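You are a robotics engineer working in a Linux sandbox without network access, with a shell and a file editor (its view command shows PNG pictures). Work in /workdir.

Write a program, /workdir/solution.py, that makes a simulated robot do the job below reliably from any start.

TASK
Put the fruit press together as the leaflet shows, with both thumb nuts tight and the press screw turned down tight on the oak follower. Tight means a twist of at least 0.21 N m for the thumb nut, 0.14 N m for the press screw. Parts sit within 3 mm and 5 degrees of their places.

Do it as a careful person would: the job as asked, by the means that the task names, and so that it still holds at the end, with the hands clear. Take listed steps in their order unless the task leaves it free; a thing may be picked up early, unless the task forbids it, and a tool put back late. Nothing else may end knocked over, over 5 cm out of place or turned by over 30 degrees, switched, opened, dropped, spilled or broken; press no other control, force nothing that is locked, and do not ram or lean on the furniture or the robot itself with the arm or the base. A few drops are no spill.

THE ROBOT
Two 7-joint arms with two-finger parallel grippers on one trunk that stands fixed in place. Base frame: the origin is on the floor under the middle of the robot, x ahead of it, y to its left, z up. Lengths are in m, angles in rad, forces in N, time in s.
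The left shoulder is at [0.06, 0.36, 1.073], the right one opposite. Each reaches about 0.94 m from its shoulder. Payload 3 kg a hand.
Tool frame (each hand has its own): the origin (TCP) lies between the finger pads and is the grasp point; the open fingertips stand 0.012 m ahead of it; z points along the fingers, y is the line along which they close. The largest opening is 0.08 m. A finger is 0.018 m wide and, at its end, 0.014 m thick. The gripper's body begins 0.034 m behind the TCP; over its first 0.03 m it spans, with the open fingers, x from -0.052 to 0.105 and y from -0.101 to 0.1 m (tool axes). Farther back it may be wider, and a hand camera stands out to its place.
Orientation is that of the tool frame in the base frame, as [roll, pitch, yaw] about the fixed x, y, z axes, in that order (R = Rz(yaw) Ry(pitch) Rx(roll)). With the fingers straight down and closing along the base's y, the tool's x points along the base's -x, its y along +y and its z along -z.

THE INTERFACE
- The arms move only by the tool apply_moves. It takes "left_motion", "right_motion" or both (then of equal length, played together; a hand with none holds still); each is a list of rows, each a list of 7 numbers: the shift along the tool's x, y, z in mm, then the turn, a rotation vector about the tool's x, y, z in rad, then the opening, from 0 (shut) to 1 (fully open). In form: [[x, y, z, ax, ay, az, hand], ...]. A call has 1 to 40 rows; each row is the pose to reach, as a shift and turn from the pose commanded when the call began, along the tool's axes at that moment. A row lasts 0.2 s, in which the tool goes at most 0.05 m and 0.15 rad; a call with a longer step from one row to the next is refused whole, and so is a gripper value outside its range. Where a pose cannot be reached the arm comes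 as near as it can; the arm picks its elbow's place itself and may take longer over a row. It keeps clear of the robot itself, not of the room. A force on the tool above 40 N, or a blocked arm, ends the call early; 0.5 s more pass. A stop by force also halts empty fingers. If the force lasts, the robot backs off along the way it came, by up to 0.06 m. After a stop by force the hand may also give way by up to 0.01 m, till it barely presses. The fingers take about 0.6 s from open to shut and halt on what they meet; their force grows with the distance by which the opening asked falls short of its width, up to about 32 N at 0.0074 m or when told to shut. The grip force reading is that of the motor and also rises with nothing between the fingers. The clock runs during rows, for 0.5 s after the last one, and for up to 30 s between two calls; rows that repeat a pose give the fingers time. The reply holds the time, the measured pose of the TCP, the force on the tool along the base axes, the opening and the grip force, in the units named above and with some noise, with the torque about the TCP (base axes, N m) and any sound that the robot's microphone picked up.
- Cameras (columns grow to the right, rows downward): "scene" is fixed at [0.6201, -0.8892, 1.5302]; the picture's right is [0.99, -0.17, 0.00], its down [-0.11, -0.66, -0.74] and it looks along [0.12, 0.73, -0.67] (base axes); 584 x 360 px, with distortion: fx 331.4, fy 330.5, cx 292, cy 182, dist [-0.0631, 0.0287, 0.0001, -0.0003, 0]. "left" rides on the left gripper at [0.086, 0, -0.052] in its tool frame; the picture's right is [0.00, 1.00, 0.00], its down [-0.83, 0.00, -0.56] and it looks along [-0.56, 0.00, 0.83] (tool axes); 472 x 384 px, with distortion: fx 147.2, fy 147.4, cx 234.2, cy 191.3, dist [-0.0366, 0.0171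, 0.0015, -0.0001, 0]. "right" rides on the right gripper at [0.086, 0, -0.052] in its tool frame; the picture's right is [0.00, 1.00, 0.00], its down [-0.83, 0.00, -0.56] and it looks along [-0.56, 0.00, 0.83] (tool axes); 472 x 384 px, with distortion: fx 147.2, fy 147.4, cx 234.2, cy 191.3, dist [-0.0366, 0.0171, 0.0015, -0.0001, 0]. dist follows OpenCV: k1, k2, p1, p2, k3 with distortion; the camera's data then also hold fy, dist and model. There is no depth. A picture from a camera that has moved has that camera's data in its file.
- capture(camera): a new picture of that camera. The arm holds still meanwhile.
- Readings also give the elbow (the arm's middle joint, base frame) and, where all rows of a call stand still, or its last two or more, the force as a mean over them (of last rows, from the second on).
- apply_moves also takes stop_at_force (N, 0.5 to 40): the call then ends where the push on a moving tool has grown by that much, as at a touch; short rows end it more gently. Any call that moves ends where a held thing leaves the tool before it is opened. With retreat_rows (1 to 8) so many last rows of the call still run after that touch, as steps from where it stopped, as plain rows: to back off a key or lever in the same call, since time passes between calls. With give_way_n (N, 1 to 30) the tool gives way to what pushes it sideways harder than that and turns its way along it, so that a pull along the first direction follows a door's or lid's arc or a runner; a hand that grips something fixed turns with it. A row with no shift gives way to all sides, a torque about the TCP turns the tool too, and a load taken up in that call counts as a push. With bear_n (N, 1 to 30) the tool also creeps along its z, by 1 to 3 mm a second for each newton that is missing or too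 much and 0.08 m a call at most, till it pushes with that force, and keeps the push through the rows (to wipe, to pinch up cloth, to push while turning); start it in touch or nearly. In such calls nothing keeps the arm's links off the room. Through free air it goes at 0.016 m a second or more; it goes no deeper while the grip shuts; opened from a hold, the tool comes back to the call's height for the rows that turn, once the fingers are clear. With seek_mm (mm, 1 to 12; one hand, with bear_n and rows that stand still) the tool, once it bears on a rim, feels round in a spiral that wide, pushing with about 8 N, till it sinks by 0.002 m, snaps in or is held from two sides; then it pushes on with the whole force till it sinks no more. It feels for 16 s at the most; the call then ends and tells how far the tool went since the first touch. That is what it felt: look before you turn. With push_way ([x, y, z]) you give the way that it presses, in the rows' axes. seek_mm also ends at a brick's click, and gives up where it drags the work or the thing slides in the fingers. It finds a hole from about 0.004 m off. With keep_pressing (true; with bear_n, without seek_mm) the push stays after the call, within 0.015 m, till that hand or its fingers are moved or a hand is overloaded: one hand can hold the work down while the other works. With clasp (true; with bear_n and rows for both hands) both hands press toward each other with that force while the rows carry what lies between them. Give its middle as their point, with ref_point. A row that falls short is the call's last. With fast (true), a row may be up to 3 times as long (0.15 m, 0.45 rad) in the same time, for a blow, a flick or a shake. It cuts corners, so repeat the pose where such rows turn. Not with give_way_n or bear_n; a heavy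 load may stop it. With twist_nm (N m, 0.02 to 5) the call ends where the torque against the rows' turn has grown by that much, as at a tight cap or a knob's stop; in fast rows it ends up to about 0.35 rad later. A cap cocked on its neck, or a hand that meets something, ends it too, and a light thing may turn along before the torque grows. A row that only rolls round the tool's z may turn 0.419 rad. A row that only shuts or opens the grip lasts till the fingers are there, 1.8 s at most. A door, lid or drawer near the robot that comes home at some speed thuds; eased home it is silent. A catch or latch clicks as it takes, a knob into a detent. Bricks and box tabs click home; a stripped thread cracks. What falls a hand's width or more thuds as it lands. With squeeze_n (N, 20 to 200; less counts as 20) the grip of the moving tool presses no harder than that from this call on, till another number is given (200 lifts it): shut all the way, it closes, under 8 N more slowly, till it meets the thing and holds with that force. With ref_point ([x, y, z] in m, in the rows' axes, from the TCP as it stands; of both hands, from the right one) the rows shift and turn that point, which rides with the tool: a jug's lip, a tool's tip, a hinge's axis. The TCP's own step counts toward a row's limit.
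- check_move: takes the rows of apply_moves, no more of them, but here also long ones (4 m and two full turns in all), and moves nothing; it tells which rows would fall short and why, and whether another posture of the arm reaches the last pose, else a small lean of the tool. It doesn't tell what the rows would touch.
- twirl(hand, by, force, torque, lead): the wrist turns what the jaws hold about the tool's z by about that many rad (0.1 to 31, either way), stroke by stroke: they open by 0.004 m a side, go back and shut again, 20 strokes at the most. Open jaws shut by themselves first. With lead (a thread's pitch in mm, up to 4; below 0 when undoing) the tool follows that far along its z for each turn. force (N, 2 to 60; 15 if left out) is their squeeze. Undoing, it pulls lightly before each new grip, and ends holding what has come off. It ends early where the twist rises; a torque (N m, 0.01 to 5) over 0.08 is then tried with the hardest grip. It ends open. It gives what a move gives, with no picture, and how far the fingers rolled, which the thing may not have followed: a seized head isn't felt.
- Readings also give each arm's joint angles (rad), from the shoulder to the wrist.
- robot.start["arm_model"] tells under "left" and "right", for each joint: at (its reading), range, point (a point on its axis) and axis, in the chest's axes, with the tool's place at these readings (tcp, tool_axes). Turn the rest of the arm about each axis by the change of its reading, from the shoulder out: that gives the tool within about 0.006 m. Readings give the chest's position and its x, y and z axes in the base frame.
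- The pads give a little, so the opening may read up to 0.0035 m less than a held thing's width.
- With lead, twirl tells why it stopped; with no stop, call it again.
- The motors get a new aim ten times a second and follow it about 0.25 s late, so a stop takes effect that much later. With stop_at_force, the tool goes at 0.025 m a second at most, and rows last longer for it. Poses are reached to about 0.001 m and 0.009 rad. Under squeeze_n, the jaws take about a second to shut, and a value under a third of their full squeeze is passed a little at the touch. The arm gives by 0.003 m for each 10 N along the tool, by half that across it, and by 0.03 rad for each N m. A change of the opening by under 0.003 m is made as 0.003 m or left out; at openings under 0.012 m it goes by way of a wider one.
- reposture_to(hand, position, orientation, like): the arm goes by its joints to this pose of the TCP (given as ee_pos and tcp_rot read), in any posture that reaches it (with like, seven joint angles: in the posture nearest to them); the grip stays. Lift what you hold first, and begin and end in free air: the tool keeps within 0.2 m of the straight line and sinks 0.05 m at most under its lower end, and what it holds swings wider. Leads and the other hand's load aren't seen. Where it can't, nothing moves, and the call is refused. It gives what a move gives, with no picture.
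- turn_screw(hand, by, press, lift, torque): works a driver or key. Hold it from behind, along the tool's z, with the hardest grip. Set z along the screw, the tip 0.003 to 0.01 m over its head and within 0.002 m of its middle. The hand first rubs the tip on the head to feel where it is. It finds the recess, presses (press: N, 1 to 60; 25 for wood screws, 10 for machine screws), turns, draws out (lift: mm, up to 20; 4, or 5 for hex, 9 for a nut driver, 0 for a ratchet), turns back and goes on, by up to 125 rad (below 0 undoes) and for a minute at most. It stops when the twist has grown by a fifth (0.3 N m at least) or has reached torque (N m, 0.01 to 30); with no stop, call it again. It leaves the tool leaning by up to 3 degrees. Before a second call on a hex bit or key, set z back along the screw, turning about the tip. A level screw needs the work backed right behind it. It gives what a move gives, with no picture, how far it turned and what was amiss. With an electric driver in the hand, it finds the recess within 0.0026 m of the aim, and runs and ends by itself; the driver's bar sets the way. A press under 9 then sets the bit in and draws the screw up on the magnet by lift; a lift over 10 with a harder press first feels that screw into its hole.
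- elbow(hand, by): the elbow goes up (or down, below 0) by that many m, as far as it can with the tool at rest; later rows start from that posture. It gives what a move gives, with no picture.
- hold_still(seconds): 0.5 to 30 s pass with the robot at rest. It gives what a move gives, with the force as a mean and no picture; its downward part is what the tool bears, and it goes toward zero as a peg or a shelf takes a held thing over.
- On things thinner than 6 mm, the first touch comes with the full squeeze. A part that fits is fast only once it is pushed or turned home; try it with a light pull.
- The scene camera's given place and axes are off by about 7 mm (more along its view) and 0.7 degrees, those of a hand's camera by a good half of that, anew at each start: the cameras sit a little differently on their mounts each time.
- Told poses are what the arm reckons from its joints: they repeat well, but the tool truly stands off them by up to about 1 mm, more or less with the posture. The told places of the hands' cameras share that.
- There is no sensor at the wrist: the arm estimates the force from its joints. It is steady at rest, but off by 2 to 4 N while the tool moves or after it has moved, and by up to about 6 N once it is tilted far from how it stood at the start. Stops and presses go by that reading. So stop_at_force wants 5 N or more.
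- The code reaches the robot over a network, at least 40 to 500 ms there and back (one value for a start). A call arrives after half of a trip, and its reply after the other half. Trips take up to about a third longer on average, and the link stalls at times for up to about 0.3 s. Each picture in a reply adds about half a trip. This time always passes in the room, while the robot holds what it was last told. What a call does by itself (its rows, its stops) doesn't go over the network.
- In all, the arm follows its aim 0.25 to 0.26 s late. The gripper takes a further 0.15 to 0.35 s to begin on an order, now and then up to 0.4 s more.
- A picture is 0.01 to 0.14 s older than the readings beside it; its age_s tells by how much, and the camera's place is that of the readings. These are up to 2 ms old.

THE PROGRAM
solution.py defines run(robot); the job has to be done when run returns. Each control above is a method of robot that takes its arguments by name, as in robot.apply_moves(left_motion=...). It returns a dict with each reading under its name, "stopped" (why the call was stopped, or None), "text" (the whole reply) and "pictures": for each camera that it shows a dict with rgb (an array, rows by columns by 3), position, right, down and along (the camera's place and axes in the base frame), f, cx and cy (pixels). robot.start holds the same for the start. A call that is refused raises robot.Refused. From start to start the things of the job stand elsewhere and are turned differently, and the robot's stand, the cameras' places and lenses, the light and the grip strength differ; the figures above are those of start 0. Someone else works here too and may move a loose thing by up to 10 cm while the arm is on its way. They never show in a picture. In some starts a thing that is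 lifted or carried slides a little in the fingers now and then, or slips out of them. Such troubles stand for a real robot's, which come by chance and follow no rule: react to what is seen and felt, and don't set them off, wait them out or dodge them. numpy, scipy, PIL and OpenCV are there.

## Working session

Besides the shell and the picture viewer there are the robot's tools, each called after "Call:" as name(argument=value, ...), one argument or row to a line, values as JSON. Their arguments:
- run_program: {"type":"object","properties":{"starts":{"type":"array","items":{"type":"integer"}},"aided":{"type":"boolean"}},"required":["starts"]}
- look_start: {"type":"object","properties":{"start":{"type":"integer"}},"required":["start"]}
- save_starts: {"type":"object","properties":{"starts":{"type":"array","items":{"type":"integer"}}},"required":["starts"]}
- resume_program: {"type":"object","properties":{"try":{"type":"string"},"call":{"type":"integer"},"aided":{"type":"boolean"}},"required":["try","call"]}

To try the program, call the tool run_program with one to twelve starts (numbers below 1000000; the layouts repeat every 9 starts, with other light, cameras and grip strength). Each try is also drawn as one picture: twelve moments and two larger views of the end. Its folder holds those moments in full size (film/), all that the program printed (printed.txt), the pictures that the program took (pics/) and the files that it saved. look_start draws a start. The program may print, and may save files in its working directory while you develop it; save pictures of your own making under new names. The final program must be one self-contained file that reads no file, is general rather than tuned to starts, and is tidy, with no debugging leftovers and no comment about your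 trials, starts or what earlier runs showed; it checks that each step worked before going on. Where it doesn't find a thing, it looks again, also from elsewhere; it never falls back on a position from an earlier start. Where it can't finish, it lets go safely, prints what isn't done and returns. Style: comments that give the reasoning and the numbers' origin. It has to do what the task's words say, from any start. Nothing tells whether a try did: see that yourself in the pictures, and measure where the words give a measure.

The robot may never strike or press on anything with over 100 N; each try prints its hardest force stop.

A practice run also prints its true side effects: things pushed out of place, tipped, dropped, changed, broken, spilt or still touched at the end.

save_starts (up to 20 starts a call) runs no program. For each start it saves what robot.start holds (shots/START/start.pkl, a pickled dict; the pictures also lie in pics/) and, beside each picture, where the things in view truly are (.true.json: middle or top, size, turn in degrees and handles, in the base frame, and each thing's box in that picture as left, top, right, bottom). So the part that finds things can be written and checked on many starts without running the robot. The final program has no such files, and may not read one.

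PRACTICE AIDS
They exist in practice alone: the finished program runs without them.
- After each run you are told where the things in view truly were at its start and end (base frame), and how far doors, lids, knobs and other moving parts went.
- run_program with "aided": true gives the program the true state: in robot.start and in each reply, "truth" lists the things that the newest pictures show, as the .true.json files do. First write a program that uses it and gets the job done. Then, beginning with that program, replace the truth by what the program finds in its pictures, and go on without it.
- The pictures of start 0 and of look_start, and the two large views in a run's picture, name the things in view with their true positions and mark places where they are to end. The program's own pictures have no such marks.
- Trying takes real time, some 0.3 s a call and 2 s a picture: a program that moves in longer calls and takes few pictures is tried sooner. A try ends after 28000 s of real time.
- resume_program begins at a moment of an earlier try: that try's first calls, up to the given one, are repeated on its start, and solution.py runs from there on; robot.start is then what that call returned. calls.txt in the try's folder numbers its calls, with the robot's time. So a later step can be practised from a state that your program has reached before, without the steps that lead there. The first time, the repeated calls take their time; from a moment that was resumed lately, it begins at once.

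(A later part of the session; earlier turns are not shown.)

View /workdir/tmp/a.png

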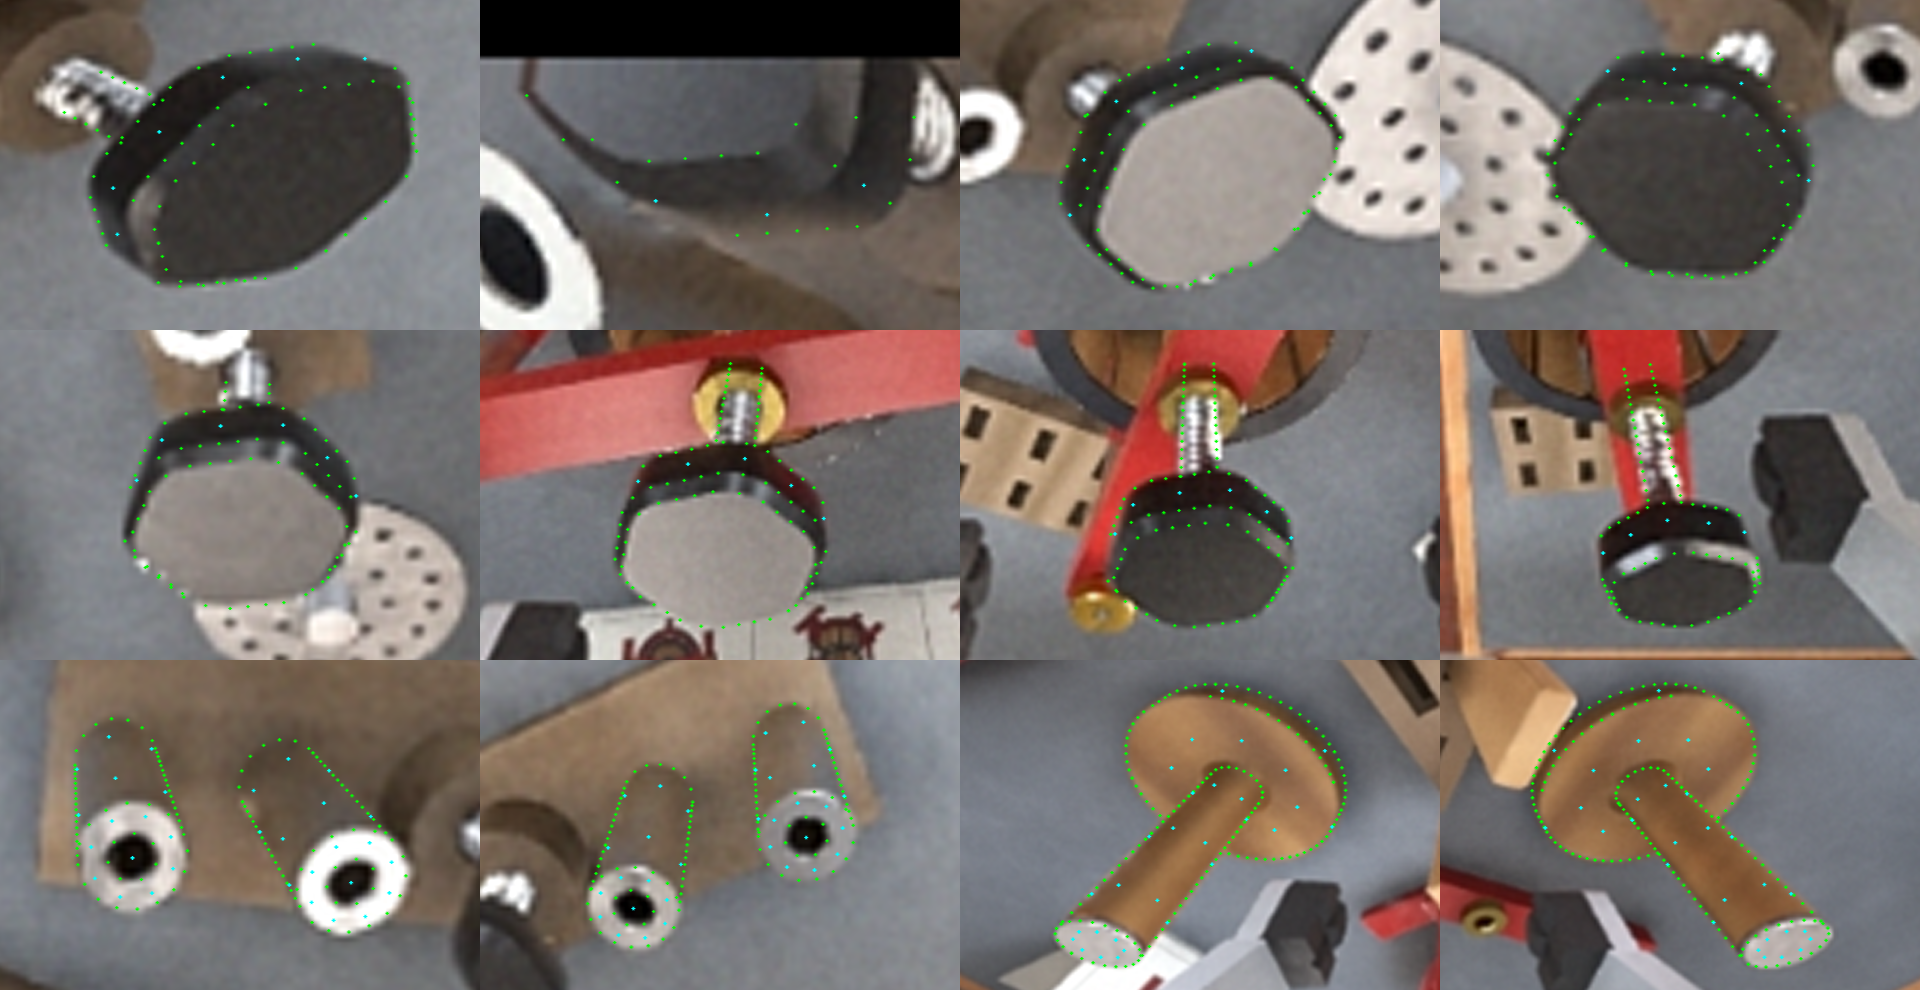

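View /workdir/tmp/b.png

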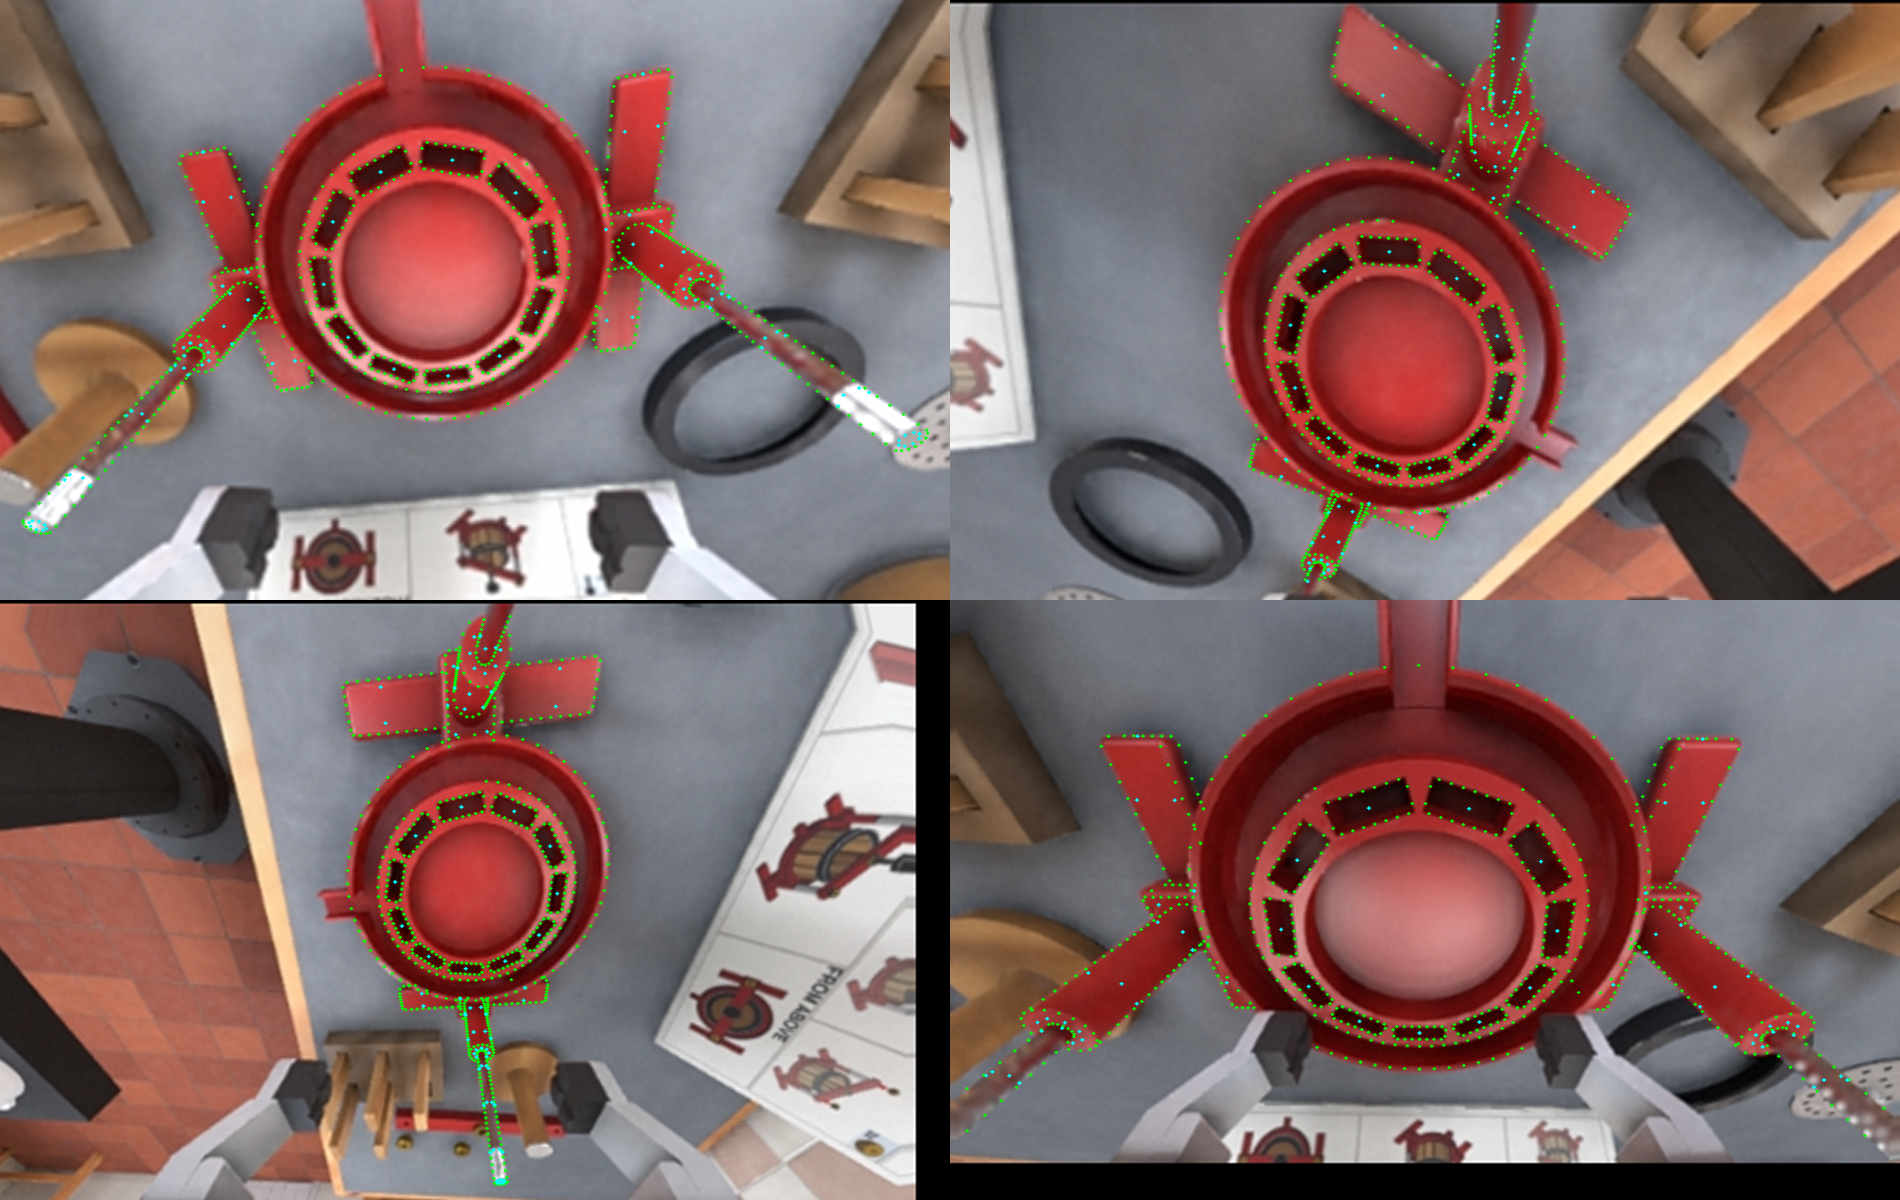

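```bash
cd /workdir; ls; ls src dev runs; cat src/a_geometry.py
```

```text
dev
pics
runs
shots
solution.py
src
start0
tmp
dev:
__pycache__
cam.py
dims.py
e1.py
e10.py
e11.py
e12.py
e13.py
e2.py
e3.py
e4.py
e5.py
e6.py
e7.py
e8.py
e9.py
fit0.py
lib0.py
lib1.py
show.py
vt.py

runs:
002_start1
003_start0
004_start0
005_start0
006_start0
007_start0
008_start0
009_start0
010_start0
011_start1
011_start2
011_start3
011_start4
011_start5
011_start6
011_start7
011_start8
011_start9
012_start0
013_start0
014_start0
015_start0
016_start0
017_start0
018_start0

src:
a_geometry.py
b_parts.py
c_vision.py
"""Puts the fruit press together with two arms and their hand cameras.

Every part has a small solid model. The models serve to find the parts in the pictures, to measure
how a part sits in the fingers, and to choose grips that reach and touch nothing else.
Lengths are in m, angles in rad, forces in N. A pose is a 4 x 4 matrix.
"""
import itertools

import cv2
import numpy as np
from scipy.spatial.transform import Rotation

# ----------------------------------------------------------------------------------------------
# Poses and solids
# ----------------------------------------------------------------------------------------------

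UP = np.array([0.0, 0.0, 1.0])
TURN = 2 * np.pi
SIDES = 24  # a 24-gon stays within 1 % of its circle
RED, WOOD, BRASS, GREY, HOLE = range(5)


def frame(place=(0, 0, 0), yaw=0.0, turn=None):
    """The pose at a place, turned about the upright by yaw or by a rotation vector."""
    pose = np.eye(4)
    pose[:3, :3] = Rotation.from_rotvec((0, 0, yaw) if turn is None else turn).as_matrix()
    pose[:3, 3] = place
    return pose


def inverse(pose):
    return np.linalg.inv(pose)


def carry(pose, points):
    return np.asarray(points) @ pose[:3, :3].T + pose[:3, 3]


def shifted(pose, shift):
    return frame(shift) @ pose


def heading(angle):
    angle = np.asarray(angle, float)
    return np.stack([np.cos(angle), np.sin(angle), 0 * angle], -1)


def bearing(vector):
    return np.arctan2(vector[1], vector[0])


def length(vectors):
    return np.linalg.norm(vectors, axis=-1)


def unit(vectors):
    return vectors / np.maximum(length(vectors), 1e-12)[..., None]


def circle(radius, at=(0, 0), count=SIDES, phase=0.0):
    return radius * heading(phase + TURN * np.arange(count) / count) + [*at, 0]


def rectangle(size, at=(0, 0), yaw=0.0):
    corners = np.array([[1, 1, 0], [-1, 1, 0], [-1, -1, 0], [1, -1, 0]]) * [*size, 0] / 2
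    return carry(frame([*at, 0], yaw), corners)


def along(start, end, spacing):
    """Evenly spaced points of a line, without its ends."""
    count = max(1, int(length(end - start) / spacing))
    return start + (np.arange(count)[:, None] + 0.5) / count * (end - start)


class Shape:
    """A solid made of upright prisms, with the edges and colours by which it is recognised."""

    EDGE_SPACING = 0.004  # about 4 pixels in a close view
    SKIN_SPACING = 0.008  # as thick as the thinnest obstacle, a tie rod

    def __init__(self):
        self.hulls = np.zeros((0, SIDES + 2, 4))  # per prism its planes: inside, n . p + d < 0
        self.balls = np.zeros((0, 4))  # per prism a sphere round it
        self.skin = np.zeros((0, 3))
        self.edges = np.zeros((0, 15))  # point, tangent, the two faces' normals and widths, darkness
        self.barrels = []  # round sides, whose outline depends on the viewer
        self.spots = np.zeros((0, 4))  # point, colour

    def block(self, outline, low, high):
        """A convex prism that blocks the view and the hand but is not looked for."""
        ahead = np.roll(outline, -1, 0)
        normals = np.cross(unit(ahead - outline), UP)
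        planes = np.vstack([np.c_[normals, -(normals * outline).sum(1)], [0, 0, -1, low], [0, 0, 1, -high]])
        self.hulls = np.concatenate([self.hulls, [np.resize(planes, (SIDES + 2, 4))]])
        middle = outline.mean(0)
        radius = np.hypot(length(outline - middle).max(), (high - low) / 2)
        self.balls = np.vstack([self.balls, [*middle[:2], (low + high) / 2, radius]])
        rim = np.vstack([outline] + [along(a, b, self.SKIN_SPACING) for a, b in zip(outline, ahead)])
        rings = int(length(rim - middle).min() / self.SKIN_SPACING) + 1
        lid = np.vstack([middle + (rim - middle) * k / rings for k in range(rings)])
        levels = np.linspace(low, high, int((high - low) / self.SKIN_SPACING) + 2)
        skin = np.vstack([rim + z * UP for z in levels] + [lid + low * UP, lid + high * UP])
        _, kept = np.unique(np.round(skin / (0.6 * self.SKIN_SPACING)), axis=0, return_index=True)
        self.skin = np.vstack([self.skin, skin[kept]])
        return self

    def ring_block(self, inner, outer, low, high):
        count = 16
        inside, outside = circle(inner, count=count), circle(outer, count=count)
        for k in range(count):
            self.block(np.array([inside[k - 1], outside[k - 1], outside[k], inside[k]]), low, high)
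        return self

    def add_edge(self, points, tangent, first, second, widths, dark=False):
        rows = np.zeros((len(points), 15))
        rows[:, :3], rows[:, 3:6], rows[:, 6:9], rows[:, 9:12] = points, tangent, first, second
        rows[:, 12:] = *widths, dark
        self.edges = np.vstack([self.edges, rows])

    def add_spots(self, points, colour):
        self.spots = np.vstack([self.spots, np.c_[points, np.full(len(points), colour)]])

    def rim(self, radius, z, at=(0, 0), facing=1, side=1, widths=(1, 1), dark=False):
        """A round edge between a level face (facing up or down) and a wall (side: out or in)."""
        normals = circle(1, count=int(np.clip(TURN * radius / self.EDGE_SPACING, 16 - 10 * dark, 64)))
        self.add_edge(radius * normals + [*at, z], np.cross(UP, normals), facing * UP, side * normals, widths, dark)
        return self

    def border(self, outline, z, facing=1, side=1, widths=(1, 1), dark=False):
        for start, end in zip(outline, np.roll(outline, -1, 0)):
            tangent = unit(end - start)
            spacing = max(self.EDGE_SPACING, length(end - start) / 24)
            self.add_edge(along(start, end, spacing) + z * UP, tangent, facing * UP,
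                          side * np.cross(tangent, UP), widths, dark)
        return self

    def prism(self, outline, low, high, colour):
        self.block(outline, low, high)
        sides = np.roll(outline, -1, 0) - outline
        normals, widths = np.cross(unit(sides), UP), length(sides)
        for z, facing in (low, -1), (high, 1):
            self.border(outline, z, facing, widths=(widths.min(), high - low))
            self.add_spots(0.7 * outline + 0.3 * outline.mean(0) + z * UP, colour)
        for k, corner in enumerate(outline):
            self.add_edge(along(corner + low * UP, corner + high * UP, 2 * self.EDGE_SPACING), UP,
                          normals[k - 1], normals[k], (widths[k - 1], widths[k]))
            middle = corner + sides[k] / 2
            self.add_spots(along(middle + low * UP, middle + high * UP, 0.03), colour)
        return self

    def drum(self, radius, low, high, colour, at=(0, 0), bore=0.0):
        """A cylinder. A wide bore is left open; a narrow one is only a dark mark at its ends."""
        wide = bore > 0.02
        if wide:
            self.ring_block(bore, radius, low, high)
        else:
            self.block(circle(radius, at), low, high)
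        self.barrels.append((*at, low, high, radius))
        for z, facing in (low, -1), (high, 1):
            self.rim(radius, z, at, facing, widths=(radius - bore, high - low))
            self.add_spots(circle(0.6 * radius + 0.4 * bore, at, 8) + z * UP, colour)
            if wide:
                self.rim(bore, z, at, facing, side=-1)
            elif bore:
                self.hole(bore, z, at, facing)
        for point in circle(radius, at, 6):
            self.add_spots(along(point + low * UP, point + high * UP, 0.03), colour)
        return self

    def hole(self, radius, z, at=(0, 0), facing=1):
        self.add_spots([[*at, z]], HOLE)
        return self.rim(radius, z, at, facing, side=-1, dark=True)

    def slot(self, outline, z):
        self.add_spots([outline.mean(0) + z * UP], HOLE)
        return self.border(outline, z, side=-1, dark=True)

    def outline(self, eye, focal):
        """The edges that face an eye: points, tangents and, at holes, the way to the dark side."""
        points, tangents, first, second = np.split(self.edges[:, :12], 4, axis=1)
        sight = unit(eye - points)
        facing = np.c_[(first * sight).sum(1), (second * sight).sum(1)]
        pixels = facing * self.edges[:, 12:14] * (focal / length(eye - points))[:, None]
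        # A crease within 3 pixels of the next edge cannot be told from it.
        kept = (facing.max(1) > 0) & ((facing.min(1) <= 0) | (pixels.min(1) > 3))
        rows = [np.c_[points, tangents, second * self.edges[:, 14:]][kept]]
        for x, y, low, high, radius in self.barrels:
            toward = eye[:2] - (x, y)
            if length(toward) > 1.5 * radius:
                for normal in heading(bearing(toward) + np.arccos(radius / length(toward)) * np.array([1, -1])):
                    foot = radius * normal + (x, y, 0)
                    line = along(foot + low * UP, foot + high * UP, self.EDGE_SPACING)
                    rows.append(np.c_[line, np.tile([*UP, 0, 0, 0], (len(line), 1))])
        return np.vstack(rows)

    def hides(self, points, eye, margin):
        """Which points the shape, grown by a margin, hides from the eye."""
        sight = eye - points
        offsets = self.balls[None, :, :3] - points[:, None]
        nearest = np.clip(np.einsum('pbk,pk->pb', offsets, sight) / (sight ** 2).sum(1)[:, None], 0, 1)
        rays, prisms = np.nonzero(length(offsets - nearest[..., None] * sight[:, None]) < self.balls[:, 3] + 0.002)
        planes = self.hulls[prisms]
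        outside = np.einsum('nsk,nk->ns', planes[..., :3], points[rays]) + planes[..., 3] - margin
        rate = np.einsum('nsk,nk->ns', planes[..., :3], sight[rays])
        crossing = -outside / np.where(rate == 0, 1e-12, rate)
        enters = np.where(rate < 0, crossing, 0).max(1, initial=0)
        leaves = np.where(rate >= 0, crossing, 1).min(1, initial=1)
        return np.isin(np.arange(len(points)), rays[enters < leaves])

    def gap(self, points, enough):
        """The least distance of some points from the shape; distances above 'enough' are not told."""
        near = ((points[:, None] - self.balls[None, :, :3]) ** 2).sum(-1) < (self.balls[:, 3] + enough) ** 2
        for prism in np.flatnonzero(near.any(0)):
            planes = self.hulls[prism]
            enough = min(enough, (points[near[:, prism]] @ planes[:, :3].T + planes[:, 3]).max(1).min())
        return enough


class Thing:
    """A shape at a pose."""

    def __init__(self, name, shape, pose):
        self.name, self.shape, self.pose = name, shape, pose

    @property
    def place(self):
        return self.pose[:3, 3]

    @property
    def skin(self):
        return carry(self.pose, self.shape.skin)

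    def at(self, pose):
        return Thing(self.name, self.shape, pose)
```

```bash
cd /workdir; cat src/b_parts.py; cat src/c_vision.py
```

```text
# ----------------------------------------------------------------------------------------------
# The parts. Sizes were measured on the parts; z = 0 is the face on which a part stands.
# ----------------------------------------------------------------------------------------------

STAVES = 11
STAVE_SIZE, STAVE_HEIGHT = (0.012, 0.032), 0.105
SOCKET_RADIUS, SOCKET_TOP, WELL_FLOOR, WELL_RADIUS = 0.0658, 0.0485, 0.030, 0.056
ROD_SPAN, POST_TOP, ROD_TOP = 0.125, 0.100, 0.206
DISC_HEIGHT, HOOP_HEIGHT, FOLLOWER_HEIGHT, SLEEVE_HEIGHT = 0.017, 0.021, 0.118, 0.072
BAR_HEIGHT, BOSS_TOP, NUT_HEIGHT, SCREW_HEIGHT = 0.018, 0.026, 0.0155, 0.096
RACK_SLOTS = [(x, y) for x in (-0.052, 0, 0.052) for y in (-0.031, 0.031)]
RACK_FLOOR, STAND_TOP = 0.008, 0.012
STAND_PEGS, STAND_SCREW, SCREW_REST = (-0.046, -0.002), 0.046, 0.004


def base_shape():
    """The axis of the basket is z, and x points away from the spout, at the first socket."""
    shape = Shape().ring_block(WELL_RADIUS, 0.079, 0.02, SOCKET_TOP).ring_block(0.099, 0.1024, 0.02, 0.0515)
    shape.block(circle(0.1), 0.02, WELL_FLOOR).rim(0.1024, 0.0515)
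    shape.add_spots(np.vstack([circle(0.03, count=4), circle(0.09, count=12)]) + WELL_FLOOR * UP, RED)
    for angle in TURN * np.arange(STAVES) / STAVES:
        shape.slot(rectangle(STAVE_SIZE, SOCKET_RADIUS * heading(angle)[:2], angle), SOCKET_TOP)
    shape.block(rectangle((0.04, 0.024), (-0.113, 0)), 0.027, 0.04)
    shape.add_spots([[-0.112, 0, 0.032], [-0.125, 0, 0.032]], RED)
    for y in -ROD_SPAN, ROD_SPAN:
        shape.prism(rectangle((0.18, 0.03), (0, y)), 0, 0.01, RED)
        shape.block(rectangle((0.03, 0.04), (0, y)), 0, 0.03)
        shape.drum(0.011, 0.03, POST_TOP, RED, (0, y))
        shape.block(circle(0.004, (0, y)), POST_TOP, ROD_TOP).barrels.append((0, y, POST_TOP, ROD_TOP, 0.004))
    return shape


def disc_shape():
    shape = Shape().drum(0.0544, 0, 0.003, GREY).drum(0.0105, 0.003, DISC_HEIGHT, GREY)
    for hole in np.vstack([circle(0.024, count=8), circle(0.042, count=16)]):
        shape.hole(0.003, 0.003, hole[:2])
    return shape


def hoop_shape():
    """A wall that goes round the staves, and on top a flange that rests on them."""
    shape = Shape().ring_block(0.0745, 0.0775, 0, HOOP_HEIGHT).ring_block(0.0607, 0.077, 0.018, HOOP_HEIGHT)
    shape.rim(0.0772, 0, facing=-1).rim(0.0772, HOOP_HEIGHT, widths=(0.016, HOOP_HEIGHT))
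    shape.rim(0.0607, HOOP_HEIGHT, side=-1).barrels.append((0, 0, 0, HOOP_HEIGHT, 0.0772))
    shape.add_spots(circle(0.069, count=12) + HOOP_HEIGHT * UP, GREY)
    return shape


def bar_shape():
    shape = Shape().prism(rectangle((0.286, 0.034)), 0, BAR_HEIGHT, RED)
    shape.drum(0.015, BAR_HEIGHT, BOSS_TOP, BRASS, bore=0.007)
    for x in -ROD_SPAN, ROD_SPAN:
        shape.hole(0.0045, BAR_HEIGHT, (x, 0))
        shape.add_spots([[x * share, 0, BAR_HEIGHT] for share in (0.3, 0.55)], RED)
    return shape


def screw_shape():
    """The knob is a hexagon, with two flats facing along y."""
    shape = Shape().drum(0.006, 0, SCREW_HEIGHT - 0.02, GREY)
    return shape.prism(circle(0.0265, count=6), SCREW_HEIGHT - 0.02, SCREW_HEIGHT - 0.002, GREY)


def rack_shape():
    shape = Shape().prism(rectangle((0.144, 0.116)), 0, 0.03, WOOD)
    for slot in RACK_SLOTS:
        shape.slot(rectangle((0.014, 0.034), slot), 0.03)
    return shape


def stand_shape():
    shape = Shape().prism(rectangle((0.14, 0.05)), 0, STAND_TOP, WOOD)
    return shape.drum(0.016, STAND_TOP, 0.035, WOOD, (STAND_SCREW, 0))


BASE, DISC, HOOP, BAR = base_shape(), disc_shape(), hoop_shape(), bar_shape()
SCREW, RACK, STAND = screw_shape(), rack_shape(), stand_shape()
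STAVE = Shape().prism(rectangle(STAVE_SIZE), 0, STAVE_HEIGHT, WOOD)
FOLLOWER = Shape().drum(0.0577, 0, 0.015, WOOD).drum(0.015, 0.015, FOLLOWER_HEIGHT, WOOD)
SLEEVE = Shape().drum(0.011, 0, SLEEVE_HEIGHT, GREY, bore=0.0047)
NUT = Shape().drum(0.008, 0, 0.006, BRASS).drum(0.0147, 0.006, NUT_HEIGHT, BRASS, bore=0.004)


def finger_shape(opening):
    """Both fingers in the tool frame, for an opening in m; they widen toward the palm."""
    shape = Shape()
    for side in -1, 1:
        shape.block(rectangle((0.018, 0.014), (0, side * (opening / 2 + 0.007))), -0.012, 0.012)
        shape.block(rectangle((0.02, 0.017), (0, side * (opening / 2 + 0.013))), -0.024, -0.012)
        shape.block(rectangle((0.02, 0.016), (0, side * (opening / 2 + 0.019))), -0.034, -0.024)
    return shape


def hand_shape(opening):
    """The fingers, the gripper's body, the block on its back, the camera on its arm, and the wrist."""
    shape = finger_shape(opening)
    shape.block(rectangle((0.046, 0.204)), -0.05, -0.034).block(rectangle((0.06, 0.204)), -0.115, -0.05)
    shape.block(rectangle((0.025, 0.036), (-0.0405, 0)), -0.087, -0.045)
    shape.block(rectangle((0.036, 0.03), (0.09, 0)), -0.088, -0.049)
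    shape.block(rectangle((0.05, 0.03), (0.05, 0)), -0.11, -0.08)
    return shape.block(circle(0.045), -0.125, -0.1).block(circle(0.075), -0.26, -0.125)


# ----------------------------------------------------------------------------------------------
# Seeing
# ----------------------------------------------------------------------------------------------

# Colours as log(R / G) and log(G / B) against the grey of the bench: middle and half width of each.
COLOURS = {RED: ((1.25, 0.05), (0.65, 0.3)), WOOD: ((0.33, 0.5), (0.16, 0.3)),
           BRASS: ((0.3, 1.4), (0.25, 0.8)), GREY: ((0.05, 0.05), (0.2, 0.2))}


class Eye:
    """A hand camera: how it truly sits on its mount, and what the bench's grey looks like to it."""

    def __init__(self):
        self.correction = np.eye(4)
        self.grey = None


class View:
    """One picture, freed of distortion, with its edge and colour maps."""

    def __init__(self, picture, eye, hand):
        self.eye, self.hand = eye, hand
        self.told = frame(picture['position'])
        self.told[:3, :3] = Rotation.from_matrix(np.c_[picture['right'], picture['down'], picture['along']]).as_matrix()
        self.focal = np.array([picture['f'], picture.get('fy', picture['f'])])
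        self.centre = np.array([picture['cx'], picture['cy']])
        lens = np.array([[self.focal[0], 0, self.centre[0]], [0, self.focal[1], self.centre[1]], [0, 0, 1]])
        self.size = np.array(picture['rgb'].shape[1::-1])
        maps = cv2.initUndistortRectifyMap(lens, np.array(picture.get('dist', [0.0] * 5), float), None, lens,
                                           tuple(int(n) for n in self.size), cv2.CV_32FC1)
        image = cv2.remap(picture['rgb'].astype(np.float32), *maps, cv2.INTER_CUBIC, borderMode=cv2.BORDER_REPLICATE)
        # Lower down the picture shows only the gripper's body.
        self.size[1] = self.centre[1] + 0.75 * self.focal[1]
        self.image = image[:self.size[1]].clip(0, 255)
        self.slope_u, self.slope_v = (cv2.Scharr(self.image, -1, *way) / 32 for way in ((1, 0), (0, 1)))
        # The way of each edge as a doubled angle; the strength levels off above the grain's.
        uu, vv, uv = ((a * b).mean(2) for a, b in ((self.slope_u,) * 2, (self.slope_v,) * 2, (self.slope_u, self.slope_v)))
        total = uu + vv
        self.ways = np.dstack([uu - vv, 2 * uv]) / (total + 9 + 3 * np.median(total))[..., None]
        self.colours = self.colour_maps()

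    def colour_maps(self):
        light = np.log(cv2.GaussianBlur(self.image, (0, 0), 0.7) + 6)
        tint = light[..., :2] - light[..., 1:]
        if self.eye.grey is None:
            # The bench is the commonest pale tint in a first view from above.
            pale = tint[:int(0.8 * len(tint))].reshape(-1, 2)
            self.eye.grey = np.median(pale[np.abs(pale).max(1) < 0.25], 0)
        maps = [1 / (1 + (((tint - self.eye.grey - middle) / width) ** 2).sum(2) ** 2)
                for middle, width in COLOURS.values()]
        level = light.mean(2)
        maps.append(np.clip((cv2.GaussianBlur(level, (0, 0), 4) - level) / 0.2, 0, 1))
        return [m.astype(np.float32) for m in maps]

    @property
    def pose(self):
        return self.told @ self.eye.correction

    def pixels(self, points):
        """Where points in the camera's axes show, and whether they are in the picture."""
        depth = np.maximum(points[..., 2:], 1e-3)
        pixels = points[..., :2] / depth * self.focal + self.centre
        return pixels, (depth[..., 0] > 0.01) & ((pixels > 6) & (pixels < self.size - 7)).all(-1)

    @staticmethod
    def across(points, tangents):
        """Unit normals, in the picture, of edges given in the camera's axes."""
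        way = unit(tangents[..., :2] * points[..., 2:] - points[..., :2] * tangents[..., 2:])
        return np.stack([-way[..., 1], way[..., 0]], -1)

    def visible(self, thing, others):
        """The edges and colour spots of a thing that nothing known hides, in the thing's own axes."""
        eye = (inverse(thing.pose) @ self.pose)[:3, 3]
        edges, spots = thing.shape.outline(eye, self.focal[0]), thing.shape.spots
        points = np.vstack([edges[:, :3], spots[:, :3]])
        seen = self.pixels(carry(inverse(self.pose) @ thing.pose, points))[1]
        seen[seen] = ~thing.shape.hides(points[seen], eye, -0.0005)
        for other in [self.hand, *others]:
            if other is not thing:
                into = inverse(other.pose)
                seen[seen] = ~other.shape.hides(carry(into @ thing.pose, points[seen]), (into @ self.pose)[:3, 3], 0.001)
        return edges[seen[:len(edges)]], spots[seen[len(edges):]]

    def evidence(self, edges, spots, poses):
        """For many poses of a thing: the sums of edge and of colour agreement, and their counts."""
        into = (inverse(self.pose) @ poses).astype(np.float32)
        turn, shift = into[:, :3, :3].transpose(0, 2, 1), into[:, None, :3, 3]
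        sums = np.zeros((4, len(poses)))
        if len(edges):
            points = edges[:, :3].astype(np.float32) @ turn + shift
            pixels, inside = self.pixels(points)
            u, v = np.moveaxis(self.across(points, edges[:, 3:6].astype(np.float32) @ turn), -1, 0)
            ways = lookup(self.ways, pixels)
            sums[0] = ((ways[..., 0] * (u * u - v * v) + ways[..., 1] * 2 * u * v) * inside).sum(1)
            sums[1] = inside.sum(1)
        for colour in np.unique(spots[:, 3]):
            pixels, inside = self.pixels(spots[spots[:, 3] == colour, :3].astype(np.float32) @ turn + shift)
            sums[2] += (lookup(self.colours[int(colour)], pixels) * inside).sum(1)
            sums[3] += inside.sum(1)
        return sums

    def find_edges(self, edges, pose, reach):
        """Looks across each edge for the picture's own: the pixels found, their normals and weights."""
        into = inverse(self.pose) @ pose
        points = carry(into, edges[:, :3])
        pixels, _ = self.pixels(points)
        normals = self.across(points, edges[:, 3:6] @ into[:3, :3].T)
        dark = np.sign(((self.pixels(points + 1e-4 * edges[:, 6:] @ into[:3, :3].T)[0] - pixels) * normals).sum(1))
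        steps = np.arange(-reach - 0.25, reach + 0.3, 0.25)
        line = pixels[:, None] + steps[:, None] * normals[:, None]
        slope = (lookup(self.slope_u, line, cv2.INTER_CUBIC) * normals[:, :1, None]
                 + lookup(self.slope_v, line, cv2.INTER_CUBIC) * normals[:, 1:, None])
        strength = np.where(dark[:, None] == 0, length(slope), -dark[:, None] * slope.sum(2) / np.sqrt(3))
        before, middle, after = strength[:, :-2], strength[:, 1:-1], strength[:, 2:]
        merit = np.where((middle >= before) & (middle > after), middle, 0) * np.exp(-(steps[1:-1] / reach) ** 2)
        best = np.arange(len(edges)), merit.argmax(1)
        bend = np.minimum(before[best] - 2 * middle[best] + after[best], -1e-6)
        offsets = steps[1:-1][best[1]] + 0.125 * np.clip((before[best] - after[best]) / bend, -1, 1)
        # Slopes under 4 grey levels a pixel are grain; from 16 on an edge counts in full.
        weights = np.where(merit[best] > 0, np.clip((middle[best] - 4) / 12, 0, 1), 0)
        return pixels + offsets[:, None] * normals, normals, weights


def lookup(image, pixels, how=cv2.INTER_LINEAR):
    return cv2.remap(image, np.clip(pixels, -9, 9999).astype(np.float32), None, how)


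def scores(views, samples, poses):
    """How well the pictures bear out each pose, from 0 to 1: edge agreement, scaled by that of colour."""
    result = []
    for chunk in np.array_split(poses, len(poses) // 2000 + 1):
        edge, edge_count, colour, colour_count = sum(view.evidence(*sample, chunk) for view, sample in zip(views, samples))
        # The added counts keep a few lucky points from passing for a whole part.
        result.append(edge / (edge_count + 5) * (0.3 + 0.7 * (colour + 0.5) / (colour_count + 1)))
    return np.concatenate(result)


def score(views, thing, others):
    return scores(views, [view.visible(thing, others) for view in views], thing.pose[None])[0]


def fit(views, thing, others, spread, pivot=None, eye_spread=(0,) * 6, reaches=(3, 2, 1.5, 1.5)):
    """Moves a thing till its edges lie on those of the pictures, and returns its pose.

    spread: how far it may plausibly shift and turn, in the axes of pivot; 0 holds that freedom.
    eye_spread: the same for the camera on its mount, which is then corrected along with it.
    """
    pivot = frame(thing.place) if pivot is None else pivot
    spread = np.r_[spread, eye_spread]
    eye, start = views[0].eye, views[0].eye.correction
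    change, pose = np.zeros(12), thing.pose
    others = [other for other in others if other is not thing]
    for reach in reaches:
        samples = [view.visible(thing.at(pose), others)[0] for view in views]
        found = [(view, edges[:, :3], *view.find_edges(edges, pose, reach))
                 for view, edges in zip(views, samples) if len(edges)]
        for _ in range(4):
            # Gauss-Newton steps in units of the spread; an edge is taken to be good to a pixel.
            normal, pull = np.eye(12), -change / np.maximum(spread, 1e-9)
            for view, points, pixels, normals, weights in found:
                into = inverse(view.pose)
                points = carry(into @ pose, points)
                misses = ((view.pixels(points)[0] - pixels) * normals).sum(1)
                slope = normals * view.focal / points[:, 2:]
                slope = np.c_[slope, -(slope * points[:, :2]).sum(1) / points[:, 2]]
                axes, origin = (into @ pivot)[:3, :3], carry(into @ pivot, change[:3])
                rates = np.c_[slope @ axes, np.cross(points - origin, slope) @ axes, -slope, -np.cross(points, slope)] * spread
                weights = weights / (1 + (misses / (0.3 * reach)) ** 2)
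                normal += rates.T @ (rates * weights[:, None])
                pull -= rates.T @ (misses * weights)
            change += np.linalg.solve(normal, pull) * spread
            pose = pivot @ frame(change[:3], turn=change[3:6]) @ inverse(pivot) @ thing.pose
            eye.correction = start @ frame(change[6:9], turn=change[9:])
    return pose


def variants(pose, pivot, *ranges):
    """A pose moved by all combinations of six ranges of shifts and turns in the axes of pivot."""
    changes = np.stack(np.meshgrid(*ranges, indexing='ij'), -1).reshape(-1, 6)
    moves = np.tile(np.eye(4), (len(changes), 1, 1))
    moves[:, :3, :3], moves[:, :3, 3] = Rotation.from_rotvec(changes[:, 3:]).as_matrix(), changes[:, :3]
    return pivot @ moves @ (inverse(pivot) @ pose)


def span(half, step):
    count = int(round(half / step))
    return step * np.arange(-count, count + 1)
```

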